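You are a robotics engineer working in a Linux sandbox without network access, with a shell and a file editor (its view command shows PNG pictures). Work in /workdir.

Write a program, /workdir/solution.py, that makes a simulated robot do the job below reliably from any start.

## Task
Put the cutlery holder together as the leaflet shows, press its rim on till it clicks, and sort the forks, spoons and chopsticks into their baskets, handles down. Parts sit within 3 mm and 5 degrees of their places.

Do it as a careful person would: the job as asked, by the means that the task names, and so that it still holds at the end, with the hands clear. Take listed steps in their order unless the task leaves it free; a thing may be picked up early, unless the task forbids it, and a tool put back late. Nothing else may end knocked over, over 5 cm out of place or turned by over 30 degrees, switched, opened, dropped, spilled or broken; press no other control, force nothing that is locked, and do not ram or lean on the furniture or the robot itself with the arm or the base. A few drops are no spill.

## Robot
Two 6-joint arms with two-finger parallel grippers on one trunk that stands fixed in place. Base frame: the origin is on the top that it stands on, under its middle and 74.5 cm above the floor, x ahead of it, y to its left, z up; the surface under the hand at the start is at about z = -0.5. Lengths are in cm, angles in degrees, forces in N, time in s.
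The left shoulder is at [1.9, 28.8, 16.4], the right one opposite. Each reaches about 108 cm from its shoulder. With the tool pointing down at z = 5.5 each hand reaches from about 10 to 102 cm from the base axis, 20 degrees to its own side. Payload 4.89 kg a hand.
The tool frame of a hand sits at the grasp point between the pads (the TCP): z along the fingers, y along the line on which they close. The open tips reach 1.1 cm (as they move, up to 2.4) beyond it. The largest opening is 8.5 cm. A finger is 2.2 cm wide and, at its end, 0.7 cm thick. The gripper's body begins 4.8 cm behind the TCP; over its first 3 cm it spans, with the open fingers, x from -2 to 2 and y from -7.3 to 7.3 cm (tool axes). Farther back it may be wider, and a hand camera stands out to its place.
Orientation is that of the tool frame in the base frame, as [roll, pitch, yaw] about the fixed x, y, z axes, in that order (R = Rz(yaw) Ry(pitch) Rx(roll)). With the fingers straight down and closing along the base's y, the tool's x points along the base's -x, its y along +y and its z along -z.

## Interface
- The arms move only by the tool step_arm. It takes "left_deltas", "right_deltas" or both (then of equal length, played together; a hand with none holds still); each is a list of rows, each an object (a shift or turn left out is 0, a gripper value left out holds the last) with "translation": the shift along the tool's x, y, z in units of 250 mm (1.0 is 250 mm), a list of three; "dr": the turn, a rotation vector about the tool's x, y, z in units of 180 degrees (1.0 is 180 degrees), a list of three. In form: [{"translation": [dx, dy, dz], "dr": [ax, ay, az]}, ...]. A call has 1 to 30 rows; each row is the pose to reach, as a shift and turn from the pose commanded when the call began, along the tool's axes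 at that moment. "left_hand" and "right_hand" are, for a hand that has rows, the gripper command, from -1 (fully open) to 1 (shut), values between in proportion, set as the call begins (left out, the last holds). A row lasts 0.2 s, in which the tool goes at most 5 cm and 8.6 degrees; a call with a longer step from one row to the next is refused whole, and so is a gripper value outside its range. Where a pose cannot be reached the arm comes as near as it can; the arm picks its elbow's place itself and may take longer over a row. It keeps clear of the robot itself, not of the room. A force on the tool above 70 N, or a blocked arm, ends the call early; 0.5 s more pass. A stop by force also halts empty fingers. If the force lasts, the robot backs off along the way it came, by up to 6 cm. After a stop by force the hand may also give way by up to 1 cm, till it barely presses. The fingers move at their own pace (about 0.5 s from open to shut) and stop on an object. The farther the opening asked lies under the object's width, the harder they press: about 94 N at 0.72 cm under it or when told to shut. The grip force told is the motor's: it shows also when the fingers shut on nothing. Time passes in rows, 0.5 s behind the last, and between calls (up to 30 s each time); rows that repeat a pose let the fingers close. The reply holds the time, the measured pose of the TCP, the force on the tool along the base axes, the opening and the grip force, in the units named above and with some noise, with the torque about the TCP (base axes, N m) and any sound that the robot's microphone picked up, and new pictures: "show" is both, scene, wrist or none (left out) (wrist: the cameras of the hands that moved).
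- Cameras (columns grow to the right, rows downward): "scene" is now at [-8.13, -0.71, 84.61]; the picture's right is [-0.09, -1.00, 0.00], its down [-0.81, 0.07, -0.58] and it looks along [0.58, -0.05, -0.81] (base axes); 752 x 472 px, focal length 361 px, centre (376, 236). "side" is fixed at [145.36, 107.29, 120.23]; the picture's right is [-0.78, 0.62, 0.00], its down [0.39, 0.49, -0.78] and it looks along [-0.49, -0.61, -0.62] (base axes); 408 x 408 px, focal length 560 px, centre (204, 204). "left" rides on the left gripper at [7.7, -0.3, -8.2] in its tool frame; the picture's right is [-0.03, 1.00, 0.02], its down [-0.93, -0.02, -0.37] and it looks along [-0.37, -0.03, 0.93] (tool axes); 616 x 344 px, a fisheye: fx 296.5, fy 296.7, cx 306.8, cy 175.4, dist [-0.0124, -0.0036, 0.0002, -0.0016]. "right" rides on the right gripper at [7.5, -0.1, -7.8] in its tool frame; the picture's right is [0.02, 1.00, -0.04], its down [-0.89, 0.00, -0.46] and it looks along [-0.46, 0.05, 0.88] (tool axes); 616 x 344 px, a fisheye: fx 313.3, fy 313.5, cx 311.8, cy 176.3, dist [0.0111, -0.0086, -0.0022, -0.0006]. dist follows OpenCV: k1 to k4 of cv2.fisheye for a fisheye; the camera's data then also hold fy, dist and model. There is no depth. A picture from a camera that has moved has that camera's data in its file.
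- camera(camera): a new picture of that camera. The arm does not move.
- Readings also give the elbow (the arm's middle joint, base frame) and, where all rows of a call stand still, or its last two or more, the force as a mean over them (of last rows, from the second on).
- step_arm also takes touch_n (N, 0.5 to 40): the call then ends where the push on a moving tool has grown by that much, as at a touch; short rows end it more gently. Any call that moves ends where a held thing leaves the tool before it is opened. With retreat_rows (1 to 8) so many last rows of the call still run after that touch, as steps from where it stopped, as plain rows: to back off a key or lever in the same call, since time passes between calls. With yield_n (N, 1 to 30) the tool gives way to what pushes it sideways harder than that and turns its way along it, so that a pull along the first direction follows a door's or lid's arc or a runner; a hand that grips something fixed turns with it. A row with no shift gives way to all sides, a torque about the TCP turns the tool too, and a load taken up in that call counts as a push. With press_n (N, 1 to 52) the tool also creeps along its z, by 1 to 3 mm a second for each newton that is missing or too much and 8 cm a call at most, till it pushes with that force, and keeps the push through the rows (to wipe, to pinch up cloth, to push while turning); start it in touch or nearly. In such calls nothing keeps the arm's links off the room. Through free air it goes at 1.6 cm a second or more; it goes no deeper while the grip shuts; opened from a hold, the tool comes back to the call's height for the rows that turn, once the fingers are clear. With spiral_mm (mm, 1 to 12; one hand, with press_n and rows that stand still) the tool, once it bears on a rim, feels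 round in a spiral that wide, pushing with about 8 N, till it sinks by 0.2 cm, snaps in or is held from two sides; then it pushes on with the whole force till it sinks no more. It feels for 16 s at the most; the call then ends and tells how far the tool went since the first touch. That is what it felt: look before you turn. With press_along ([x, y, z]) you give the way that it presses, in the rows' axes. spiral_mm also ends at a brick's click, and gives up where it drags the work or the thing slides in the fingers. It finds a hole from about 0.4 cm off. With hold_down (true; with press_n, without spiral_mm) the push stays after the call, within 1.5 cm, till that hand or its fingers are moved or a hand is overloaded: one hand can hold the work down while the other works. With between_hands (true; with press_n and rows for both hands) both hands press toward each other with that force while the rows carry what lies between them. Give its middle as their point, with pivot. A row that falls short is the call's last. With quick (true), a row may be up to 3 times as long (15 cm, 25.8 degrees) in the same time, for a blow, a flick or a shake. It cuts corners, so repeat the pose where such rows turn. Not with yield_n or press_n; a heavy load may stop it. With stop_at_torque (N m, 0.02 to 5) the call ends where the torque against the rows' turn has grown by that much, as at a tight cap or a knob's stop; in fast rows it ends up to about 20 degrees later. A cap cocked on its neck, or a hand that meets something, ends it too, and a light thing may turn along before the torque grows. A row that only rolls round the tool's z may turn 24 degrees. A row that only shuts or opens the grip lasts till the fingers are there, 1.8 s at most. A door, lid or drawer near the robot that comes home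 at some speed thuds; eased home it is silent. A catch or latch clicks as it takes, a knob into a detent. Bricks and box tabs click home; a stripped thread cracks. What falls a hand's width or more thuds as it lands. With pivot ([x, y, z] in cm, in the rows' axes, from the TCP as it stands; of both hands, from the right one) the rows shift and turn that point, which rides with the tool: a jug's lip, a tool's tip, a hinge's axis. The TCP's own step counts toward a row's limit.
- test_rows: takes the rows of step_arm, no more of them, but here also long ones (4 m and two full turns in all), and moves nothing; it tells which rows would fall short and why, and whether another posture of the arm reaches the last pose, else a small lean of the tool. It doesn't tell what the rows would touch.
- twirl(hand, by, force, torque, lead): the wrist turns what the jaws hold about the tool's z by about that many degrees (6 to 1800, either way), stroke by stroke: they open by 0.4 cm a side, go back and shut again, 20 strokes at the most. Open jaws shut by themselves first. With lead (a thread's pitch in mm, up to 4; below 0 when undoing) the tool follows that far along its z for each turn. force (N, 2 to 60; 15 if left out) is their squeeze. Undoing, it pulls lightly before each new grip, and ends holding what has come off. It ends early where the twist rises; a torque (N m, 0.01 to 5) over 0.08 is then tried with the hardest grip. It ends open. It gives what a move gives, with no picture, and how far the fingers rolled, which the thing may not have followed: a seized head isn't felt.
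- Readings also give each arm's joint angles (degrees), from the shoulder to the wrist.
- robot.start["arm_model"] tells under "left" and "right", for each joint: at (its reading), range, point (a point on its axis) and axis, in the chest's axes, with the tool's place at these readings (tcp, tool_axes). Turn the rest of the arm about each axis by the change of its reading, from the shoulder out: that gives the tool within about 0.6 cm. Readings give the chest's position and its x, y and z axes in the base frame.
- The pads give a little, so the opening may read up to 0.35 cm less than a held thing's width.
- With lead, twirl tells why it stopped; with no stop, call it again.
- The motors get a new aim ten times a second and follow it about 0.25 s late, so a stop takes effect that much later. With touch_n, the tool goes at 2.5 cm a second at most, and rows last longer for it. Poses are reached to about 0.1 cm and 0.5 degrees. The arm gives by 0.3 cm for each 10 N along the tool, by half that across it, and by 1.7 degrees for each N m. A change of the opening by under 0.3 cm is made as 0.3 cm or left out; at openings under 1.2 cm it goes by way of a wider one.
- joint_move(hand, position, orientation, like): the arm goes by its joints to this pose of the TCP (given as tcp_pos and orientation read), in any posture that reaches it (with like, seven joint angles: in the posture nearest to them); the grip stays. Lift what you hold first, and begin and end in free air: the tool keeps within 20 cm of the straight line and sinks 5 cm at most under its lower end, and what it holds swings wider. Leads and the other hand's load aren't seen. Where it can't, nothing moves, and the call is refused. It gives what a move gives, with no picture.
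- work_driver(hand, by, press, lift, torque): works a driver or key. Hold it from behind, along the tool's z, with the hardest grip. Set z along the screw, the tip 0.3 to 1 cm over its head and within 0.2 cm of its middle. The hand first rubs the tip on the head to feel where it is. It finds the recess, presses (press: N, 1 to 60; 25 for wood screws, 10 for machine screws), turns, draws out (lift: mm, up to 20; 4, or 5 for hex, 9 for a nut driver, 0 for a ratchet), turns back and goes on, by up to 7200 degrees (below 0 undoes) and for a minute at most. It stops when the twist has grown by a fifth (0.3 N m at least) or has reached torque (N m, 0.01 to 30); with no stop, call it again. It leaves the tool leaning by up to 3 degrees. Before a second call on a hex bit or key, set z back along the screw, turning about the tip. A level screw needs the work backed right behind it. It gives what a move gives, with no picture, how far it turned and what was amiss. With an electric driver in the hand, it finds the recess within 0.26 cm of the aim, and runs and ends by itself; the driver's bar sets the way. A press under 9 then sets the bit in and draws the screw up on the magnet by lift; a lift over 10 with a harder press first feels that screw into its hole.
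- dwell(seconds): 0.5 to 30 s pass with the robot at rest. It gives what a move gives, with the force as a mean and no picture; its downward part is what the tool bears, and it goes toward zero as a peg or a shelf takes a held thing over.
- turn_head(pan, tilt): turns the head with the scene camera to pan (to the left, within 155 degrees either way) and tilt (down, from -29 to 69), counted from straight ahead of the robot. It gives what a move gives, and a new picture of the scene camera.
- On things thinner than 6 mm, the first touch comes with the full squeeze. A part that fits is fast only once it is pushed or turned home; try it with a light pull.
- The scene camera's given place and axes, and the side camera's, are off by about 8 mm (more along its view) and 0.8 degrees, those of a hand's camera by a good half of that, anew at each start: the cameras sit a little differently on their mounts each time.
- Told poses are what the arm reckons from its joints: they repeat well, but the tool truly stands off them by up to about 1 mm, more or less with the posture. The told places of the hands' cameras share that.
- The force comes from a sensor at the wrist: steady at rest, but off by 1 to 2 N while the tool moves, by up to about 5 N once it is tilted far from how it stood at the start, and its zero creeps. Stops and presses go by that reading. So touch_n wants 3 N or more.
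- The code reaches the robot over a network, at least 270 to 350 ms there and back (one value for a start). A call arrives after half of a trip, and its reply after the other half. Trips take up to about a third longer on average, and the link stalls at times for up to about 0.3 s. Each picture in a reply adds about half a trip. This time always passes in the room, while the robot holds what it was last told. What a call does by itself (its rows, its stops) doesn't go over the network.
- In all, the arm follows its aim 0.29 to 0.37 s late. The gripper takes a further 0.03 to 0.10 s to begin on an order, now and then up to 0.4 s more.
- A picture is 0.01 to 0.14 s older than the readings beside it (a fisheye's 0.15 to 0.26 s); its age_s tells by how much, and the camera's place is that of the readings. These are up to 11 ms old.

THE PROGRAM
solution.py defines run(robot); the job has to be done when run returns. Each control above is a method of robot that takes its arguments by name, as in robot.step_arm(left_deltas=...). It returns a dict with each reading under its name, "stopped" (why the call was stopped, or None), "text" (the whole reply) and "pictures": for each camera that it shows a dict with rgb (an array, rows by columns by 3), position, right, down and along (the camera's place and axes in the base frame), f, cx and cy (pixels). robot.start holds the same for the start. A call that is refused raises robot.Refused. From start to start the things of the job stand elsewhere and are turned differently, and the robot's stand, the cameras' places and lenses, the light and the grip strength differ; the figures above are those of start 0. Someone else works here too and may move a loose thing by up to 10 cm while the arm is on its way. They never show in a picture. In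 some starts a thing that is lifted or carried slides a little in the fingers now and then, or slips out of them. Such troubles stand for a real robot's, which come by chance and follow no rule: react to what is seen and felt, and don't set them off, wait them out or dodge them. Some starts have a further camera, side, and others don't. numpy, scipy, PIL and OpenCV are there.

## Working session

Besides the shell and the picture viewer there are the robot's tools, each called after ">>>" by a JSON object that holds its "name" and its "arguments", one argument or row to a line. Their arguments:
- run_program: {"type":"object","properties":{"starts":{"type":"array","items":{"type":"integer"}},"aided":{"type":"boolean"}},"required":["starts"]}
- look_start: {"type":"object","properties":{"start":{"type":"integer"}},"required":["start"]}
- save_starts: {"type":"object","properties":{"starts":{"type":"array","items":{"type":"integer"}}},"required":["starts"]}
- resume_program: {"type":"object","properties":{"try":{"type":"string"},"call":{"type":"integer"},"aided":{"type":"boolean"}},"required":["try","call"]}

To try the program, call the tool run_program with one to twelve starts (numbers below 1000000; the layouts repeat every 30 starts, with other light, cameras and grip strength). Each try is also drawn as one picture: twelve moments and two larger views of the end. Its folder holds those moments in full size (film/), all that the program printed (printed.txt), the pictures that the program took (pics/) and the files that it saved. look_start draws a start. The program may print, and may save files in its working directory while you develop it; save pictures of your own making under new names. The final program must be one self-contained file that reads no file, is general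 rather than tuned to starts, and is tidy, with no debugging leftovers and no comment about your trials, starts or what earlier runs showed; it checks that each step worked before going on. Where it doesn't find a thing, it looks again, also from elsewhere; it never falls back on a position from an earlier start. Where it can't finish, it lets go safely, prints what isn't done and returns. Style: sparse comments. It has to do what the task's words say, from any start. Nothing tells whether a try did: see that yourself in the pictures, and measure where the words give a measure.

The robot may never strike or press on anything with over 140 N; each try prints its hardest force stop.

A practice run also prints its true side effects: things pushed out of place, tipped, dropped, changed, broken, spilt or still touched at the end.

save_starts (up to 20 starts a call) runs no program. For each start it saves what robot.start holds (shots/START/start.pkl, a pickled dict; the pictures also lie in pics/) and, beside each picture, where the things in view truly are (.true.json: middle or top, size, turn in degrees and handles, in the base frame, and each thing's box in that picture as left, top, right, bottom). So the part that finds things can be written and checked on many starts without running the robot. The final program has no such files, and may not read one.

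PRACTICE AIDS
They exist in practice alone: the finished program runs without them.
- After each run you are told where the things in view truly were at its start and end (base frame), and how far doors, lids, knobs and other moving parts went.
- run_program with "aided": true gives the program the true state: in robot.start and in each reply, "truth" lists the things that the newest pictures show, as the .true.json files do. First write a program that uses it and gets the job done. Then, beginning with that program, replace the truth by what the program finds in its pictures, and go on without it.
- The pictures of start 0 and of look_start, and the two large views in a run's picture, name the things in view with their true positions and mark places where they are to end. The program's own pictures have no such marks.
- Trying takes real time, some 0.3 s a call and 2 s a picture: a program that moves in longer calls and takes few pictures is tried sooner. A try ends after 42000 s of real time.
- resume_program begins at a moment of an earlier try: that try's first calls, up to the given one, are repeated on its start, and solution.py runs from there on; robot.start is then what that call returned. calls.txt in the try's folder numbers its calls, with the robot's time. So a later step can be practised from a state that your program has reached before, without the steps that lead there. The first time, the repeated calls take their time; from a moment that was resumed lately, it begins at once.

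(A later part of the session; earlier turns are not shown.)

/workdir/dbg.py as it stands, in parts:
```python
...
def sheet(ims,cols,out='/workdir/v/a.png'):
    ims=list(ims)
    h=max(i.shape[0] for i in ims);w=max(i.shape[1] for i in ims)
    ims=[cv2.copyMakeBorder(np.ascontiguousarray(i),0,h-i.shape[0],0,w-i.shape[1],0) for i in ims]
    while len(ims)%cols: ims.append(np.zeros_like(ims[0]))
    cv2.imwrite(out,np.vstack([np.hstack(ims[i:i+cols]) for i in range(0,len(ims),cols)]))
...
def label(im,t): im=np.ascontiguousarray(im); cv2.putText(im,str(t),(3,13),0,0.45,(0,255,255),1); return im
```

```bash
cd /workdir && cat src/20_vision.py && cat dbg.py && cat dev/base0.py
```

```text
# ---------------------------------------------------------------- pictures

class View:
    """A picture with its camera; `mount` corrects the camera's told pose."""

    def __init__(self, picture, mount=np.eye(4), blinds=()):
        self.rgb = np.asarray(picture["rgb"], np.float32)
        axes = np.array([picture["right"], picture["down"], picture["along"]], float).T
        self.told = shift(*picture["position"])
        self.told[:3, :3] = Rotation.from_matrix(axes).as_matrix()
        self.pose = self.told @ mount
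        self.focal = np.array([picture["f"], picture.get("fy", picture["f"])])
        self.centre = np.array([picture["cx"], picture["cy"]])
        self.dist = picture["dist"] if picture.get("model") == "fisheye" else None
        self.blinds = list(blinds)

    @property
    def eye(self):
        return self.pose[:3, 3]

    def project(self, P):
        q = (P - self.eye) @ self.pose[:3, :3]
        if self.dist is None:
            scale = 1 / np.maximum(q[..., 2], 1e-3)
        else:
            r = np.hypot(q[..., 0], q[..., 1]) + 1e-9
            t = np.minimum(np.arctan2(r, q[..., 2]), 1.4)
            scale = t * np.polyval([*self.dist[::-1], 1], t * t) / r
        return q[..., :2] * scale[..., None] * self.focal + self.centre

    def sees(self, P, blinds=()):
        uv = self.project(P)
        size = np.array(self.rgb.shape[1::-1])
        ok = ((uv > 3) & (uv < size - 4)).all(-1)
        if self.dist is not None:
            ok &= np.linalg.norm((uv - self.centre) / self.focal, axis=-1) < 0.98
        for box in [*self.blinds, *blinds]:
            ok &= ~box.hides(self.eye, P)
        return ok

    def sample(self, uv, image=None):
        grid = uv.reshape(len(uv), -1, 2).astype(np.float32)
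        image = self.rgb if image is None else image
        out = cv2.remap(image, grid, None, cv2.INTER_CUBIC, borderMode=cv2.BORDER_REPLICATE)
        return out.reshape(uv.shape[:-1] + image.shape[2:])


# An edge model is an array of short pieces: two ends, then the normals of the two faces that meet there.

def edge(a, b, n1, n2, step=1.2):
    a, b = np.array(a, float), np.array(b, float)
    cuts = np.linspace(a, b, max(1, round(np.linalg.norm(b - a) / step)) + 1)
    return [[p, q, n1, n2] for p, q in zip(cuts, cuts[1:])]


def frame_edges(hx, hy, z, up=1, out=1, at=(0, 0), trim=0.15, step=1.2):
    """A level rectangle; out is -1 round a hole."""
    x, y = at
    pieces = []
    for s in (-1, 1):
        pieces += edge((x + s * hx, y - hy + trim, z), (x + s * hx, y + hy - trim, z), (0, 0, up), (s * out, 0, 0), step)
        pieces += edge((x - hx + trim, y + s * hy, z), (x + hx - trim, y + s * hy, z), (0, 0, up), (0, s * out, 0), step)
    return pieces


def post_edges(hx, hy, low, high, step=1.5):
    return [piece for sx in (-1, 1) for sy in (-1, 1)
            for piece in edge((sx * hx, sy * hy, low), (sx * hx, sy * hy, high), (sx, 0, 0), (0, sy, 0), step)]


# Each cue rates colour profiles (pieces, steps of half a pixel from inside to outside, rgb).

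def slope(profiles):
    padded = np.pad(profiles, [(0, 0), (2, 2)] + [(0, 0)] * (profiles.ndim - 2), "edge")
    return padded[:, 4:] + padded[:, 3:-1] - padded[:, 1:-3] - padded[:, :-4]


def black_on_wood(profiles):
    return slope(profiles @ [1.0, 0.0, -0.85])


def any_step(profiles):
    return np.linalg.norm(slope(profiles), axis=-1) * 10 / np.sqrt(profiles.sum(-1).clip(0) + 40)


def pale_on_dark(profiles):
    return -slope(profiles @ [0.2, 0.4, 0.4])


def redness(rgb):
    return rgb @ [1.0, -1.9, 0.9]


def red_on_plain(profiles):
    return -slope(redness(profiles))


def bright_line(profiles):
    f = np.pad(profiles @ [-0.3, 0.5, 0.8], [(0, 0), (7, 7)], "edge")
    middle = (f[:, 5:-9] + f[:, 7:-7] + f[:, 9:-5]) / 3
    return 2 * middle - 1.5 * np.maximum(f[:, :-14], f[:, 14:]) - 0.5 * np.minimum(f[:, :-14], f[:, 14:])


class Shape:
    """What a thing looks like (edges, cue) and the room it takes (boxes)."""

    def __init__(self, edges, cue, boxes, outline=False, hiding=()):
        self.edges, self.cue, self.boxes = np.array(edges, float), cue, boxes
        self.outline, self.hiding = outline, hiding

    def visible(self, view, T):
        """Ends of the pieces in sight, and for each a direction away from the thing."""
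        a, b, n1, n2 = self.edges.transpose(1, 0, 2)
        sight = unit(apply(inv(T), view.eye) - (a + b) / 2)
        f1, f2 = (sight * n1).sum(-1), (sight * n2).sum(-1)
        ok = f1 * f2 < 0 if self.outline else np.maximum(f1, f2) > 0.12
        return a[ok], b[ok], (n1 + n2)[ok]

    def match(self, view, T, reach):
        """Seeks each piece within `reach` pixels: model points, normals, pixels, strengths."""
        a, b, away = self.visible(view, T)
        hiding = [box.at(T) for box in self.hiding]
        ok = view.sees(apply(T, a), hiding) & view.sees(apply(T, b), hiding)
        if not ok.any():
            return np.zeros((0, 3)), np.zeros((0, 2)), np.zeros((0, 2)), np.zeros(0)
        a, b, away = a[ok], b[ok], away[ok]
        points = a[:, None] + (b - a)[:, None] * np.linspace(0.07, 0.93, 7)[:, None]
        uv = view.project(apply(T, points))
        normal = unit((uv[:, -1] - uv[:, 0])[:, ::-1] * [1, -1])
        outside = view.project(apply(T, points[:, 3] + 0.05 * away)) - uv[:, 3]
        normal *= np.where((normal * outside).sum(-1) < 0, -1, 1)[:, None]
        steps = np.arange(-reach - 4, reach + 4.1, 0.5)
        profiles = view.sample(uv[:, :, None] + normal[:, None, None] * steps[:, None]).mean(1)
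        score = self.cue(profiles)
        peak = np.zeros(score.shape, bool)
        peak[:, 8:-8] = (score[:, 8:-8] >= score[:, 7:-9]) & (score[:, 8:-8] > score[:, 9:-7])
        best = (peak * score * np.exp(-(steps / reach) ** 2)).argmax(1).clip(1, len(steps) - 2)
        rows = np.arange(len(best))
        left, top, right = (score[rows, best + k] for k in (-1, 0, 1))
        offset = steps[best] + (0.25 * (left - right) / np.minimum(left - 2 * top + right, -1e-6)).clip(-0.3, 0.3)
        return points[:, 3], normal, uv[:, 3] + normal * offset[:, None], (top * peak[rows, best]).clip(0)


class Rod(Shape):
    """A slim thing along x. Each section is x, half width, height of the sides, depth of the keel."""

    def __init__(self, sections, thickness, cue, step=0.8):
        sections = np.array(sections, float)
        x = np.concatenate([np.linspace(p, q, max(1, round((q - p) / step)), endpoint=False)
                            for p, q in zip(sections[:, 0], sections[1:, 0])] + [sections[-1:, 0]])
        w, z, keel = (np.interp(x, sections[:, 0], sections[:, k]) for k in (1, 2, 3))
        h = w if thickness is None else thickness / 2
        self.spine, self.half = np.stack([x, 0 * x, z], -1), w
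        self.rings = np.stack([np.stack([x, sy * w, z + sz * h], -1) for sy in (-1, 1) for sz in (-1, 1)]
                              + [np.stack([x, sy * 0.35 * w, z - keel], -1) for sy in (-1, 1)], 1)
        half = len(x) // 2
        boxes = [Box(part.min((0, 1)), part.max((0, 1))) for part in (self.rings[:half + 1], self.rings[half:])]
        super().__init__([], cue, boxes)

    def point(self, x):
        return np.array([x, 0.0, np.interp(x, self.spine[:, 0], self.spine[:, 2])])

    def width(self, x):
        return 2 * np.interp(x, self.spine[:, 0], self.half)

    def visible(self, view, T):
        sight = apply(inv(T), view.eye) - self.spine[1:]
        across = unit(np.cross(np.diff(self.spine, axis=0), sight))
        extent = ((self.rings[1:] + self.rings[:-1]) * across[:, None]).sum(-1)
        i = np.arange(len(across))
        hi, lo = extent.argmax(1), extent.argmin(1)
        ends, sides = self.spine[[0, 0, -1, -1]], across[[0, 0, -1, -1]] * [[0.2], [-0.2], [0.2], [-0.2]]
        return (np.concatenate([self.rings[i, hi], self.rings[i, lo], ends]),
                np.concatenate([self.rings[i + 1, hi], self.rings[i + 1, lo], ends + sides]),
                np.concatenate([across, -across, np.outer([-1, -1, 1, 1], [1, 0, 0])]))


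def misses(view, T, found):
    points, normal, uv, _ = found
    return ((view.project(apply(T, points)) - uv) * normal).sum(-1)


def weights(found):
    strength = found[3]
    return np.sqrt((strength / (np.median(strength) + 3)).clip(0, 1)) if len(strength) else strength


def agreement(shape, views, T):
    """Share of the edges in sight that the pictures show just there."""
    hits = [np.zeros(3)]
    for view in views:
        found = shape.match(view, T, 4)
        hits.append(np.exp(-(misses(view, T, found) / 1.3) ** 2) * (found[3] / 12).clip(0, 1))
    return np.concatenate(hits).mean()


LEVEL = (5, 5, 0, 0, 0, 20)
FREE = (5, 5, 5, 20, 20, 20)


def refine(shape, views, T, slack=LEVEL, reaches=(10, 6, 3, 2)):
    """Fits the pose to the edges; `slack` is how far each of its six freedoms may stray."""
    slack = np.array(slack, float)
    basis = np.diag(slack)[slack > 0]
    x = np.zeros(len(basis))
    for reach in reaches:
        found = [shape.match(view, T @ twist(x @ basis), reach) for view in views]
        trust = [weights(f) for f in found]

        def residuals(x):
            U = T @ twist(x @ basis)
            return np.concatenate([misses(v, U, f) for v, f in zip(views, found)])

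        trust = np.concatenate(trust) ** 2
        for _ in range(3):
            r = residuals(x)
            J = np.array([residuals(x + d) - r for d in 1e-4 * np.eye(len(x))]).T / 1e-4
            step = np.zeros(len(x))
            for _ in range(4):
                w = trust / (1 + ((r + J @ step) / (0.3 * reach)) ** 2)
                step = -np.linalg.solve(J.T @ (J * w[:, None]) + np.eye(len(x)), J.T @ (w * r) + x)
            x = x + step
    T = T @ twist(x @ basis)
    return T, agreement(shape, views, T)
import glob,pickle,json,time,os,sys
for f in sorted(glob.glob('/workdir/src/*.py')): exec(compile(open(f).read(),f,'exec'))
np.set_printoptions(suppress=True,precision=2,linewidth=170)
def loadpic(f):
    d=json.load(open(f[:-4]+'.json')); d['rgb']=cv2.imread(f)[:,:,::-1].copy(); return d
def draw(view,items,sc=2,reach=3,gamma=0.7,crop=None):
    im=cv2.resize((255*(view.rgb.clip(0,255)/255)**gamma).astype(np.uint8)[:,:,::-1],None,fx=sc,fy=sc,interpolation=cv2.INTER_CUBIC)
    P=lambda uv:tuple(np.round(((uv+.5)*sc-.5)*16).astype(int)); al=[]
    for shape,T in items:
        f=shape.match(view,T,reach)
        for p,uv,s in zip(view.project(apply(T,f[0])),f[2],f[3]):
            cv2.circle(im,P(p),20,(0,255,255),-1,cv2.LINE_AA,4); al.append(p)
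            if s>0: cv2.line(im,P(p),P(uv),(255,0,255),1,cv2.LINE_AA,4)
    if crop:
        c=(np.min(al,0)+np.max(al,0))/2*sc if al else np.array(im.shape[1::-1])/2
        im=cv2.getRectSubPix(im,crop,tuple(map(float,np.round(c)-.5)))
    return im
def sheet(ims,cols,out='/workdir/v/a.png'):
    ims=list(ims)
    h=max(i.shape[0] for i in ims);w=max(i.shape[1] for i in ims)
    ims=[cv2.copyMakeBorder(np.ascontiguousarray(i),0,h-i.shape[0],0,w-i.shape[1],0) for i in ims]
    while len(ims)%cols: ims.append(np.zeros_like(ims[0]))
    cv2.imwrite(out,np.vstack([np.hstack(ims[i:i+cols]) for i in range(0,len(ims),cols)]))
def ps(T): return '%s %s'%(T[:3,3].round(2),rotvec(T).round(1))
def label(im,t): im=np.ascontiguousarray(im); cv2.putText(im,str(t),(3,13),0,0.45,(0,255,255),1); return im
import numpy as np, cv2, pickle, json
from scipy.spatial.transform import Rotation as Rot

def rz(a): return Rot.from_euler('z', a, degrees=True).as_matrix()
def ry(a): return Rot.from_euler('y', a, degrees=True).as_matrix()
def rx(a): return Rot.from_euler('x', a, degrees=True).as_matrix()
DOWN = np.diag([-1., 1., -1.])

class Arm:
    def __init__(s, robot, hand):
        s.robot, s.hand = robot, hand
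        s.take(robot.start); s.cp, s.cR = s.p.copy(), s.R.copy()
    def take(s, r):
        h = s.hand
        s.r = r
        s.p = np.array(r[h+'_tcp_pos'], float)
        s.R = Rot.from_euler('xyz', r[h+'_orientation'], degrees=True).as_matrix()
        s.F = np.array(r[h+'_contact_force']); s.w = r[h+'_width']; s.q = r[h+'_joint angles']; s.M=np.array(r[h+'_moment'])
    def move(s, p=None, R=None, v=4.0, w=8.0, grip=None, hold=0, **kw):
        p = s.cp if p is None else np.array(p, float); R = s.cR if R is None else R
        while True:
            d = s.cR.T @ (p - s.cp); rv = Rot.from_matrix(s.cR.T @ R).as_rotvec(degrees=True)
            n = max(1, int(np.ceil(max(np.linalg.norm(d)/v, np.linalg.norm(rv)/w))))
            m = min(n, 30-hold)
            rows = [dict(translation=(d*k/n/25).tolist(), dr=(rv*k/n/180).tolist()) for k in range(1, m+1)]
            if m == n: rows += [rows[-1]]*hold
            a = {s.hand+'_deltas': rows}
            if grip is not None: a[s.hand+'_hand'] = float(np.clip(1-2*grip/8.5, -1, 1))
            r = s.robot.step_arm(**a, **kw); s.take(r)
            if r['stopped'] or kw.get('press_n'):
                s.cp, s.cR = s.p.copy(), s.R.copy(); print('stopped', r['stopped']); return r
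            s.cp = s.cp + s.cR @ d*m/n; s.cR = s.cR @ Rot.from_rotvec(rv*m/n, degrees=True).as_matrix()
            if np.linalg.norm(s.cp-s.p)>1.0:
                print('short',s.cp,s.p,r['text']); s.cp, s.cR = s.p.copy(), s.R.copy(); return r
            if m == n: return r
    def shot(s):
        r = s.robot.camera(camera=s.hand); return r['pictures'][s.hand]
    def log(s,tag=''):
        print(tag,s.hand,'t',s.r['clock'],'p',s.p,'err',np.round(s.p-s.cp,2),np.round(Rot.from_matrix(s.R@s.cR.T).as_rotvec(degrees=True),2),'F',s.F,'M',s.M,'w',s.w,'q',s.q)
```

```bash
cd /workdir && cat t1.py && cat t2.py && cat t3.py && cat t4.py
```

```text
from cam import *
from truth import *
import os,time
def rot2(a): a=np.radians(a); return np.array([[np.cos(a),-np.sin(a)],[np.sin(a),np.cos(a)]])
def find_tray(c):
    res=.4; o=np.array([48,2,1.3])
    im=c.plane(o,[0,1,0],[1,0,0],90,60,res).astype(np.float32)+4
    wood=np.clip((im[...,0]-im[...,2])/im.sum(-1),-.08,.3)
    g=(np.arange(-38,39))*res; X,Y=np.meshgrid(g,g,indexing='ij'); best=(-9,)
    for yaw in np.arange(-24,25,1.):
        a=np.radians(yaw); x=X*np.cos(a)+Y*np.sin(a); y=-X*np.sin(a)+Y*np.cos(a)
        def m(cx,cy,hx,hy):
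            k=np.clip((hx-abs(x-cx))/res+.5,0,1)*np.clip((hy-abs(y-cy))/res+.5,0,1); return cv2.filter2D(wood,-1,(k/k.sum()).astype(np.float32))
        s=[m(4.6,0,.5,12)-m(3.2,0,.6,12),m(-5,0,.4,12)-m(-3.4,0,.6,12),m(0,13,4,.6)-m(0,11.5,4,.6),m(0,-13,4,.6)-m(0,-11.5,4,.6)]
        s=np.min(s,0)+np.mean(s,0)-m(0,0,3,11)
        i,j=np.unravel_index(s.argmax(),s.shape)
        if s[i,j]>best[0]: best=(s[i,j],o[0]-30+(i+.5)*res,o[1]-45+(j+.5)*res,yaw)
    return best
out={};ims=[]
for i in range(30):
    c=Cam(f'shots/{i}/pics/000_scene.png'); s,x,y,yaw=find_tray(c)
    z=[t for t in truth(i) if 'sleeve' in t['name']][0]['foot_top_z'][0]
    R=rot2(yaw); W=lambda a,b,h:np.r_[R@[a,b]+[x,y],z+h]
    K=[W(-16.6,21,-.5),W(-16.6,-21,-.5),W(-31.5,-21,25.4),W(-31.5,21,25.4)]
    print(i,'%.2f'%s,'%.1f %.1f %.0f'%(x,y,yaw),'corners',K[3].round(1),K[2].round(1))
    out[i]=(x,y,yaw,z)
    im=c.rgb[:,:,::-1].copy(); cv2.polylines(im,[c.proj(K).round().astype(np.int32)],True,(0,0,255),1)
    cv2.polylines(im,[c.proj([W(a,b,1.6) for a,b in [(4,12.3),(4,-12.3),(-4,-12.3),(-4,12.3)]]).round().astype(np.int32)],True,(0,255,255),1)
    ims.append(im[200:350,200:520])
json.dump(out,open('trays.json','w'))
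cv2.imwrite('v/a.png',np.vstack([np.hstack(ims[i:i+5]) for i in range(0,30,5)]))
from dbg import *
S=pickle.load(open('runs/005_start0/e2.pkl','rb'))
def tray(hx=4.0,hy=12.3,bx=0): return Shape(frame_edges(hx,hy,1.6,trim=1)+frame_edges(hx+bx,hy+bx,0,-1,trim=1+bx),black_on_wood,[],True)
def rim(hx=3.8,hy=12.1,wx=2.85,wy=3.45,pitch=7.72,low=.8):
    e=frame_edges(hx,hy,1.3,trim=1)
    for k in (-1,0,1): e+=frame_edges(wx,wy,1.3,1,-1,(0,k*pitch),trim=.5)+frame_edges(wx,wy,low,-1,-1,(0,k*pitch),trim=.5)
    return Shape(e,black_on_wood,[],True)
def sleeve(hx=3.3,hy=11.6,d=3.86,dz=0):
    e=frame_edges(hx,hy,8.4,trim=.5)
    for k in (-1,1): e+=edge((-2.8,k*d,8.4+dz),(2.8,k*d,8.4+dz),(0,0,1),(0,1,0))
    return Shape(e,bright_line,[])
def tool(s):
    p,R,w=s['L' if s['hand']=='left' else 'R']; T=shift(*p); T[:3,:3]=R; return T
def blinds(s): return [Box((-1.3,4.0,-8),(1.3,6.5,1.5),tool(s)),Box((-1.3,-6.5,-8),(1.3,-4,1.5),tool(s))]
M={}
for hand in ('left','right'):
    V=[View(s['pic'],blinds=blinds(s)) for s in S if s['tag']=='cal' and s['hand']==hand]
    T0=[flat(50.2,-1.4,.3,5),flat(40.2,-2.2,.3,5),flat(66.1,-1.9,.3,-2)]
    dims0=np.array([4,12.3,0,3.8,12.101,2.85,3.45,7.72,.8,3.3,11.601,3.86,0])
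    mk=lambda d:[tray(*d[:3]),rim(*d[3:9]),sleeve(*d[9:])]
    x=np.zeros(6+9+len(dims0))
    for reach in (12,8,4,3,2,2):
        sh=mk(dims0+x[15:]); dsh=[mk(dims0+x[15:]+1e-5*e) for e in np.eye(len(dims0))]; x0=x.copy()
        def setx(x):
            for v in V: v.pose=v.told@twist(x[:6])
            return [T@flat(x[6+3*i],x[7+3*i],0,x[8+3*i]) for i,T in enumerate(T0)]
        Ts=setx(x); F=[]
        for v in V:
            for i in range(3):
                f=sh[i].match(v,Ts[i],reach)
                if len(f[0]):
                    mid=sh[i].edges[:,:2].mean(1); idx=np.linalg.norm(f[0][:,None]-mid,axis=-1).argmin(1)
                    F.append((v,i,f,np.array([(d[i].edges[:,:2].mean(1)-mid)[idx]/1e-5 for d in dsh])))
        def res(x):
            Ts=setx(x)
            return np.concatenate([misses(v,Ts[i],(f[0]+np.tensordot(x[15:]-x0[15:],D,1),)+f[1:])*weights(f) for v,i,f,D in F]+[x[15:]*(100 if reach>4 else 1)])
        x=least_squares(res,x,loss='cauchy',f_scale=reach*.3).x
    r=res(x); Ts=setx(x); M[hand]=twist(x[:6])
    print(hand,x[:6],[ps(T) for T in Ts],np.median(abs(r)),len(r)); print(dims0+x[15:])
    print([[round(agreement(sh[i],[v],Ts[i]),2) for v in V] for i in range(3)])
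    if hand=='left': sheet([draw(v,list(zip(sh,Ts)),1.5) for v in V[:6]],2)
pickle.dump(M,open('mount0.pkl','wb'))
from dbg import *
S=pickle.load(open('runs/005_start0/e2.pkl','rb')); M=pickle.load(open('mount0.pkl','rb'))
def basket(hx,hy,h,fx,fy,px,py,tx,ty,th):
    e=frame_edges(hx,hy,h)+frame_edges(hx,hy,0,-1)+post_edges(hx,hy,0,h)+frame_edges(tx,ty,th,trim=.05)+post_edges(tx,ty,h,th)
    for a in (-1,1):
        for b in (-1,1): e+=frame_edges(fx,fy,h,1,-1,(a*px,b*py))
    return Shape(e,any_step,[],hiding=[Box((-tx,-ty,h),(tx,ty,th))])
def tool(s):
    p,R,w=s['L' if s['hand']=='left' else 'R']; T=shift(*p); T[:3,:3]=R; return T
def blinds(s): return [Box((-1.3,4.0,-8),(1.3,6.5,1.5),tool(s)),Box((-1.3,-6.5,-8),(1.3,-4,1.5),tool(s))]
mkv=lambda i:View(S[i]['pic'],M[S[i]['hand']],blinds(S[i]))
ims=[]
for ids,T0,f in (([16,17,18],flat(41,-26,.3,16),(1,1.3)),([22,23],flat(36.3,36.1,.3,-1),(.9,.9))):
    V=[mkv(i) for i in ids]
    if len(ids)==2: V+=[View(loadpic(f'runs/004_start0/pics/{n}_left.png'),M['left']) for n in ('055','057','059')]
    d0=np.array([3,3.6,8.2,*f,1.5,1.75,.2,2.2,10.4])+1e-3; x=np.zeros(3+len(d0))
    for reach in (8,6,4,3,2,2):
        sh=basket(*(d0+x[3:])); dsh=[basket(*(d0+x[3:]+1e-6*e)) for e in np.eye(len(d0))]; x0=x.copy()
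        TT=lambda x:T0@flat(x[0],x[1],0,x[2]); F=[]
        for v in V:
            f=sh.match(v,TT(x),reach); mid=sh.edges[:,:2].mean(1); idx=np.linalg.norm(f[0][:,None]-mid,axis=-1).argmin(1)
            F.append((v,f,np.array([(d.edges[:,:2].mean(1)-mid)[idx]/1e-6 for d in dsh])))
        res=lambda x:np.concatenate([misses(v,TT(x),(f[0]+np.tensordot(x[3:]-x0[3:],D,1),)+f[1:])*weights(f) for v,f,D in F]+[x[3:]])
        x=least_squares(res,x,loss='cauchy',f_scale=reach*.3).x
    print(ps(TT(x)),d0+x[3:],np.median(abs(res(x))),agreement(sh,V,TT(x)))
    ims+=[draw(v,[(sh,TT(x))],2,crop=(420,420)) for v in V[:2]]
def ortho(v,T,w,h,res):
    a=np.arange(-w/2,w/2,res); b=np.arange(-h/2,h/2,res); P=np.stack(np.broadcast_arrays(a[None],b[:,None],0),-1)
    im=v.sample(v.project(apply(T,P))).clip(0,255).astype(np.uint8)[:,:,::-1].copy()
    for x in range(-int(w/2),int(w/2)+1): c=int((x+w/2)/res); cv2.line(im,(c,0),(c,12),(0,255,255)); cv2.putText(im,str(x),(c+2,22),0,.4,(0,255,255))
    return im
v=View(loadpic('runs/004_start0/pics/064_left.png'),M['left'])
o=[ortho(v,flat(60.5,23.1,1.1,175),21,4.5,1/80),ortho(v,flat(60,29.7,1.2,4),21,4.5,1/80),ortho(mkv(24),flat(46.2,30,1.4,88),24,2.5,1/70)]
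sheet([np.vstack([np.hstack(ims)]+[i[:,:1680] for i in o])],1)
from dbg import *
S=pickle.load(open('runs/005_start0/e2.pkl','rb')); M=pickle.load(open('mount0.pkl','rb'))
def tool(s):
    p,R,w=s['L' if s['hand']=='left' else 'R']; T=shift(*p); T[:3,:3]=R; return T
def blinds(s): return [Box((-1.3,4.0,-8),(1.3,6.5,1.5),tool(s)),Box((-1.3,-6.5,-8),(1.3,-4,1.5),tool(s))]
mkv=lambda i:View(S[i]['pic'],M[S[i]['hand']],blinds(S[i]))
V=[mkv(i) for i in (24,25,26,27,23,22)]+[View(loadpic(f'runs/004_start0/pics/{n}_left.png'),M['left']) for n in ('064','062','043','045','005')]
fork=np.array([[-8.2,.25,.15,0],[-7.7,.6,.17,0],[-6.5,.66,.3,0],[-3,.55,.6,0],[0,.42,.95,0],[1.8,.44,.95,0],[3,.95,.5,0],[4.2,1.25,.2,0],[6,1.2,.3,0],[8.1,.95,.9,0]])
spoon=np.array([[-7.85,.25,.15,0],[-7.4,.58,.17,0],[-6.2,.64,.3,0],[-3,.53,.6,0],[0,.42,.95,0],[2.2,.44,1.05,0],[3,1.05,1.05,.4],[4,1.52,1.05,.85],[5.1,1.7,1.05,1.0],[6.2,1.5,1.05,.85],[7.2,1.0,1.05,.45],[7.8,.3,1.05,0]])
chop=np.array([[-10.5,.35,0,0],[-3,.31,0,0],[4,.28,0,0],[10.5,.23,0,0]])
ims=[]
for sec,Ts,cue in ((fork,[flat(60.5,23.1,.3,175),flat(56.6,39.4,.3,136)],pale_on_dark),(spoon,[flat(60,29.7,.3,4),flat(57.9,19.3,.3,-175)],pale_on_dark),(chop,[flat(46.2,30,1.4,88),flat(42.7,29.2,1.4,-90)],red_on_plain)):
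    n=len(sec); x=np.zeros(6+2*n+3)
    def mk(d):
        s=sec.copy(); s[:,1]+=d[:n]; s[:,2]+=d[n:2*n]; s[0,0]+=d[-2]; s[-1,0]+=d[-1]; s[:,0]*=1.00013
        return Rod(s,.2+d[-3] if sec is not chop else None,cue),s
    for reach in (6,4,3,2,2):
        TT=lambda x:[T@flat(x[3*i],x[3*i+1],0,x[3*i+2]) for i,T in enumerate(Ts)]
        sh=mk(x[6:])[0]; dsh=[mk(x[6:]+1e-7*e)[0] for e in np.eye(len(x)-6)]; x0=x.copy(); F=[]
        for v in V:
          for i,T in enumerate(TT(x)):
            f=sh.match(v,T,reach); md=lambda s:sum(s.visible(v,T)[:2])/2; mid=md(sh)
            if not len(f[0]): continue
            idx=np.linalg.norm(f[0][:,None]-mid,axis=-1).argmin(1)
            F.append((v,i,f,np.array([(md(d)-mid)[idx]/1e-7 for d in dsh]).clip(-2,2)))
        res=lambda x:np.concatenate([misses(v,TT(x)[i],(f[0]+np.tensordot(x[6:]-x0[6:],D,1),)+f[1:])*weights(f) for v,i,f,D in F]+[x[6:],x[[0,3]]*30])
        x=least_squares(res,x,loss='cauchy',f_scale=reach*.3).x
    sh,s=mk(x[6:]); print([ps(T) for T in TT(x)],s.round(2).tolist(),.2+x[-3],np.median(abs(res(x))),[agreement(sh,V,T) for T in TT(x)])
    ims+=[draw(v,[(sh,TT(x)[0])],2,crop=(800,200)) for v in V[2:4]]
sheet(ims[:4],2)
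```

View /workdir/start0/pics/000_scene.png

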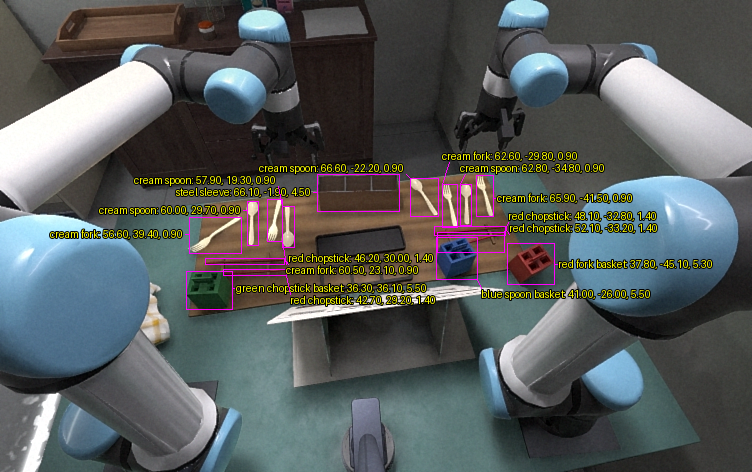

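View /workdir/start0/pics/000_side.png

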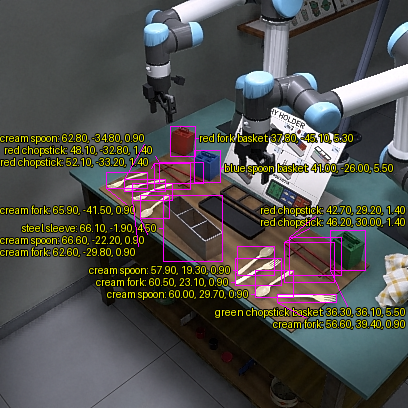

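```bash
cd /workdir && python -c "
import pickle,json
s=pickle.load(open('shots/0/start.pkl','rb'))
print(json.dumps(s['arm_model'],default=lambda x:list(x)))
print(s.keys())
print({k:v for k,v in s['pictures']['left'].items() if k!='rgb'})
print(s['text'][:1500])
"; ls runs runs/004_start0/pics | head -120; ls v; cat truth.py
```

```text
{"left": {"at": [17.21, 8.45, 0.0, 89.88, 98.3, 89.99, 17.25], "range": [[-170.0, 170.0], [-95.0, 112.0], [0.0, 0.0], [2.0, 164.0], [-66.0, 273.0], [-170.0, 170.0], [-175.0, 175.0]], "point": [[6.0, 42.0, 0.0], [1.92, 28.82, 0.0], [1.92, 28.82, 0.0], [11.76, 39.48, 42.04], [48.81, 28.0, 36.36], [45.05, 15.87, 36.36], [54.6, 12.91, 26.35]], "axis": [[0.0, 0.0, -1.0], [0.2959, 0.9552, 0.0], [0.0, 0.0, 0.0], [0.2959, 0.9552, 0.0], [-0.2959, -0.9552, 0.0], [0.9552, -0.2959, -0.0006], [0.0006, 0.0, 1.0]], "slides": [false, false, false, false, false, false, false], "tcp": [54.59, 12.91, 12.15], "tool_axes": [[-1.0, -0.0006, 0.0006], [-0.0006, 1.0, 0.0], [-0.0006, 0.0, -1.0]]}, "right": {"at": [-2.72, 1.07, 0.0, 97.44, 98.53, 89.96, -2.74], "range": [[-170.0, 170.0], [-95.0, 112.0], [0.0, 0.0], [2.0, 164.0], [-66.0, 273.0], [-170.0, 170.0], [-175.0, 175.0]], "point": [[6.0, -42.0, 0.0], [6.65, -28.22, 0.0], [6.65, -28.22, 0.0], [6.83, -41.34, 42.5], [45.55, -43.18, 36.7], [46.15, -30.49, 36.7], [56.15, -30.96, 26.7]], "axis": [[0.0, 0.0, 1.0], [0.0474, 0.9989, 0.0], [0.0, 0.0, 0.0], [0.0474, 0.9989, 0.0], [-0.0474, -0.9989, 0.0], [-0.9989, 0.0474, -0.0004], [0.0004, 0.0006, -1.0]], "slides": [false, false, false, false, false, false, false], "tcp": [56.15, -30.95, 12.5], "tool_axes": [[-1.0, -0.0004, -0.0004], [-0.0004, 1.0, 0.0006], [0.0004, 0.0006, -1.0]]}}
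dict_keys(['stopped', 'text', 'clock', 'left_tcp_pos', 'left_orientation', 'left_contact_force', 'left_moment', 'left_width', 'left_grip_force', 'left_joint angles', 'left_elbow', 'right_tcp_pos', 'right_orientation', 'right_contact_force', 'right_moment', 'right_width', 'right_grip_force', 'right_joint angles', 'right_elbow', 'chest position', 'chest axes', 'head pan, tilt', 'pictures', 'arm_model'])
{'position': array([46.96, 12.69, 36.7 ]), 'right': array([ 0.0284,  0.9995, -0.0155]), 'down': array([ 0.9267, -0.0205,  0.3754]), 'along': array([ 0.3749, -0.0251, -0.9267]), 'f': 296.5, 'cx': 306.8, 'cy': 175.4, 'fy': 296.7, 'dist': array([-0.0124, -0.0036,  0.0002, -0.0016]), 'model': 'fisheye', 'age_s': 0.218}
clock: 0.0
left_tcp_pos: [54.6, 12.94, 28.56]
left_orientation: [180.0, 0.0, -179.9]
left_contact_force: [0.0, 0.0, 0.0]
left_moment: [0.0, 0.0, 0.0]
left_width: 8.53
left_grip_force: 0.0
left_joint angles: [17.2, 8.5, 0.0, 89.9, 98.3, 90.0, 17.3]
left_elbow: [11.69, 39.5, 58.39]
right_tcp_pos: [56.17, -30.92, 28.9]
right_orientation: [180.0, 0.0, -179.9]
right_contact_force: [0.0, 0.0, 0.0]
right_moment: [0.0, 0.0, 0.0]
right_width: 8.53
right_grip_force: 0.1
right_joint angles: [-2.7, 1.1, 0.0, 97.4, 98.5, 90.0, -2.7]
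right_elbow: [6.8, -41.32, 58.9]
chest position: [-0.02, -0.02, 16.41]
chest axes: [[1.0, 0.0005, 0.0], [-0.0005, 1.0, 0.0], [0.0, 0.0, 1.0]]
head pan, tilt: [-5.2, 54.3]
runs:
003_start1
004_start0
005_start0
007_start19
008_start19
009_start19

runs/004_start0/pics:
000_left.json
000_left.png
000_right.json
000_right.png
000_scene.json
000_scene.png
000_side.json
000_side.png
005_left.json
005_left.png
008_left.json
008_left.png
010_left.json
010_left.png
012_left.json
012_left.png
015_left.json
015_left.png
017_left.json
017_left.png
019_left.json
019_left.png
022_left.json
022_left.png
024_left.json
024_left.png
027_left.json
027_left.png
029_left.json
029_left.png
031_left.json
031_left.png
034_left.json
034_left.png
041_left.json
041_left.png
043_left.json
043_left.png
045_left.json
045_left.png
048_left.json
048_left.png
050_left.json
050_left.png
051_left.json
051_left.png
055_left.json
055_left.png
057_left.json
057_left.png
059_left.json
059_left.png
062_left.json
062_left.png
064_left.json
064_left.png
067_scene.json
067_scene.png
a.png
b.png
c.png
c0.png
c1.png
d.png
e2
import json,glob,pickle
def truth(i):
    out={}
    for f in sorted(glob.glob(f'/workdir/shots/{i}/pics/*.true.json')):
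        d=json.load(open(f))
        for t in d['things']:
            t=dict(t); t.pop('box',None)
            out[(t['name'],tuple(t.get('centre',t.get('top',()))))]=t
    return sorted(out.values(),key=lambda t:t['name'])
```

```bash
cd /workdir && cat > tt.py <<'E'
from dbg import *
S=pickle.load(open('runs/005_start0/e2.pkl','rb'))
for i,s in enumerate(S):
    p,R,w=s['L' if s['hand']=='left' else 'R']
    print(i,s['tag'],s['hand'],p.round(1),Rotation.from_matrix(R).as_euler('xyz',degrees=True).round(0),w)
sheet([label(S[i]['pic']['rgb'][:,:,::-1],i) for i in (0,3,16,18,24,26,28,31,33)],3)
E
python tt.py
```

```text
0 cal left [43.9 -2.  16. ] [ 180.   -0. -175.] 8.53
1 cal left [45. -2. 26.] [ 180.   -0. -175.] 8.53
2 cal left [45.9 -2.1 22. ] [180.  -0. 120.] 8.53
3 cal left [48. -2. 22.] [-180.    0.   60.] 8.53
4 cal left [46. -2. 16.] [-180.    0.    5.] 8.53
5 cal left [50. -2. 14.] [180.  30.   5.] 8.53
6 cal left [50. -2. 26.] [180.  -0.  90.] 8.53
7 cal left [50.  -2.1 26. ] [-180.    0. -180.] 8.53
8 cal right [44. -2. 16.] [ 180.   -0. -175.] 8.53
9 cal right [45. -2. 26.] [ 180.   -0. -175.] 8.53
10 cal right [46. -2. 22.] [ 180.   -0. -120.] 8.53
11 cal right [48. -2. 22.] [180.   0. -60.] 8.53
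12 cal right [46. -2. 16.] [180.   0.  -5.] 8.53
13 cal right [50. -2. 14.] [-180.   30.   -5.] 8.53
14 cal right [50. -2. 26.] [180.   0. -90.] 8.53
15 cal right [50. -2. 26.] [ 180.    0. -180.] 8.53
16 basket right [ 44. -26.  16.] [-180.   -0. -164.] 8.53
17 basket right [ 41. -26.  13.] [-180.   -0. -164.] 8.53
18 basket right [ 41. -24.  15.] [-180.   -0.  -80.] 8.53
19 basket right [ 41. -45.  16.] [ 180.    0. -160.] 8.53
20 basket right [ 38. -45.  14.] [ 180.    0. -160.] 8.53
21 basket right [ 38. -44.  15.] [180.   0. -70.] 8.53
22 basket left [39. 36. 16.] [180.   0. 180.] 8.53
23 basket left [36.  33.9 15. ] [180.   0.  90.] 8.53
24 side left [58. 26. 12.] [180.   0.  90.] 8.53
25 side left [58. 26. 11.] [-180.   35.   90.] 8.53
26 side left [58.  24.   8.9] [180.  50.  90.] 8.53
27 side left [59. 33.  9.] [180.  50.  90.] 8.53
28 closed left [43.5 -1.9  8. ] [-180.    0.   95.] 0.0
29 tray left [50.2 -1.4  6. ] [-180.    0.   95.] 8.53
30 rim left [40.2 -2.2  6. ] [-180.    0.   95.] 8.53
31 rimheld left [40.2 -2.2  1.9] [-180.   -0.   95.] 7.62
32 rimunder right [ 51.8 -20.   21.9] [180.  60. -90.] 8.53
33 rimunder right [ 51.8 -14.   13.9] [180.  65. -90.] 8.53
34 rimunder right [ 55.8 -16.1  15.9] [180.  65. -90.] 8.53
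35 after left [45.9 -2.  21.8] [-180.   -0.  120.] 8.53
```

View /workdir/v/a.png

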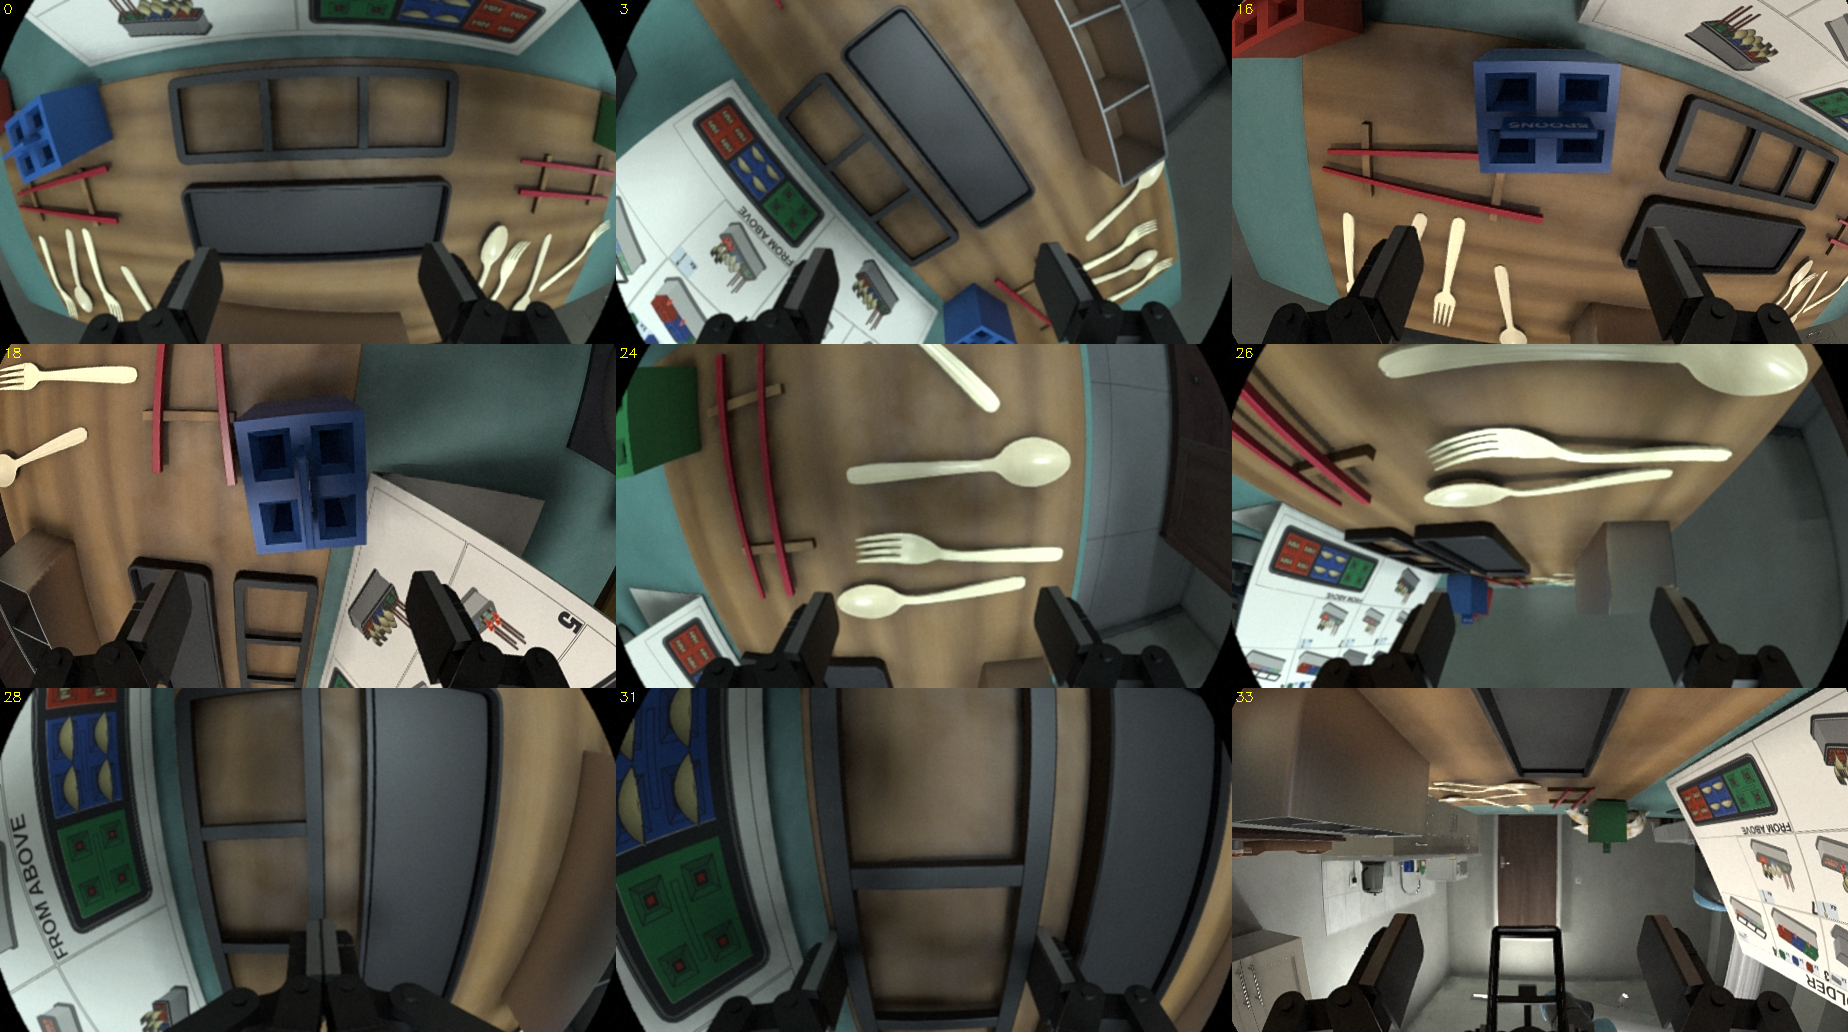

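```bash
cd /workdir && cat > tt.py <<'E'
from dbg import *
ims=[]
for i in (3,19,9,29,12,22):
    s=pickle.load(open(f'shots/{i}/start.pkl','rb'))
    print(i,s['left_tcp_pos'],s['right_tcp_pos'],s['head pan, tilt'],s['left_orientation'],s['right_orientation'])
    ims.append(label(s['pictures']['scene']['rgb'][100:460,90:690,::-1],i))
sheet(ims,3)
E
python tt.py; cat trays.json | python -c "
import json,sys
d=json.load(sys.stdin)
print(' | '.join('%s: %.0f %.0f %.0f'%(k,*v[:3]) for k,v in d.items()))"
```

```text
3 [38.64, 27.6, 29.42] [65.55, -16.17, 25.14] [9.8, 57.0] [180.0, 0.0, 179.9] [-180.0, 0.0, 179.9]
19 [28.3, 26.62, 32.03] [54.96, -11.34, 33.92] [1.6, 58.5] [179.9, -0.1, 179.9] [-180.0, 0.0, -180.0]
9 [53.4, 17.17, 29.42] [32.55, -21.2, 32.35] [-14.8, 58.4] [-180.0, 0.0, 180.0] [179.9, -0.1, 179.9]
29 [64.41, 6.26, 24.49] [28.49, -26.36, 34.61] [-12.4, 56.0] [180.0, 0.0, -180.0] [179.9, 0.0, -180.0]
12 [52.65, 28.81, 26.26] [53.25, -17.7, 23.98] [5.7, 54.2] [180.0, 0.0, -180.0] [180.0, 0.0, 179.9]
22 [54.03, 15.05, 28.75] [61.93, -27.82, 29.8] [-9.7, 57.0] [-180.0, 0.0, -180.0] [179.9, 0.1, 180.0]
0: 50 -2 5 | 1: 46 -3 3 | 2: 47 -4 8 | 3: 48 15 6 | 4: 45 -4 -5 | 5: 47 4 5 | 6: 44 4 -5 | 7: 49 7 -3 | 8: 48 7 -5 | 9: 41 -6 0 | 10: 46 4 0 | 11: 47 6 -2 | 12: 53 9 9 | 13: 54 10 -2 | 14: 45 10 0 | 15: 44 2 3 | 16: 47 -3 -1 | 17: 42 -2 -1 | 18: 55 8 -1 | 19: 43 11 0 | 20: 41 2 -3 | 21: 49 6 5 | 22: 48 -1 -5 | 23: 52 6 0 | 24: 51 -2 0 | 25: 51 4 -1 | 26: 55 -4 -4 | 27: 43 8 3 | 28: 52 2 4 | 29: 43 -10 -6
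```

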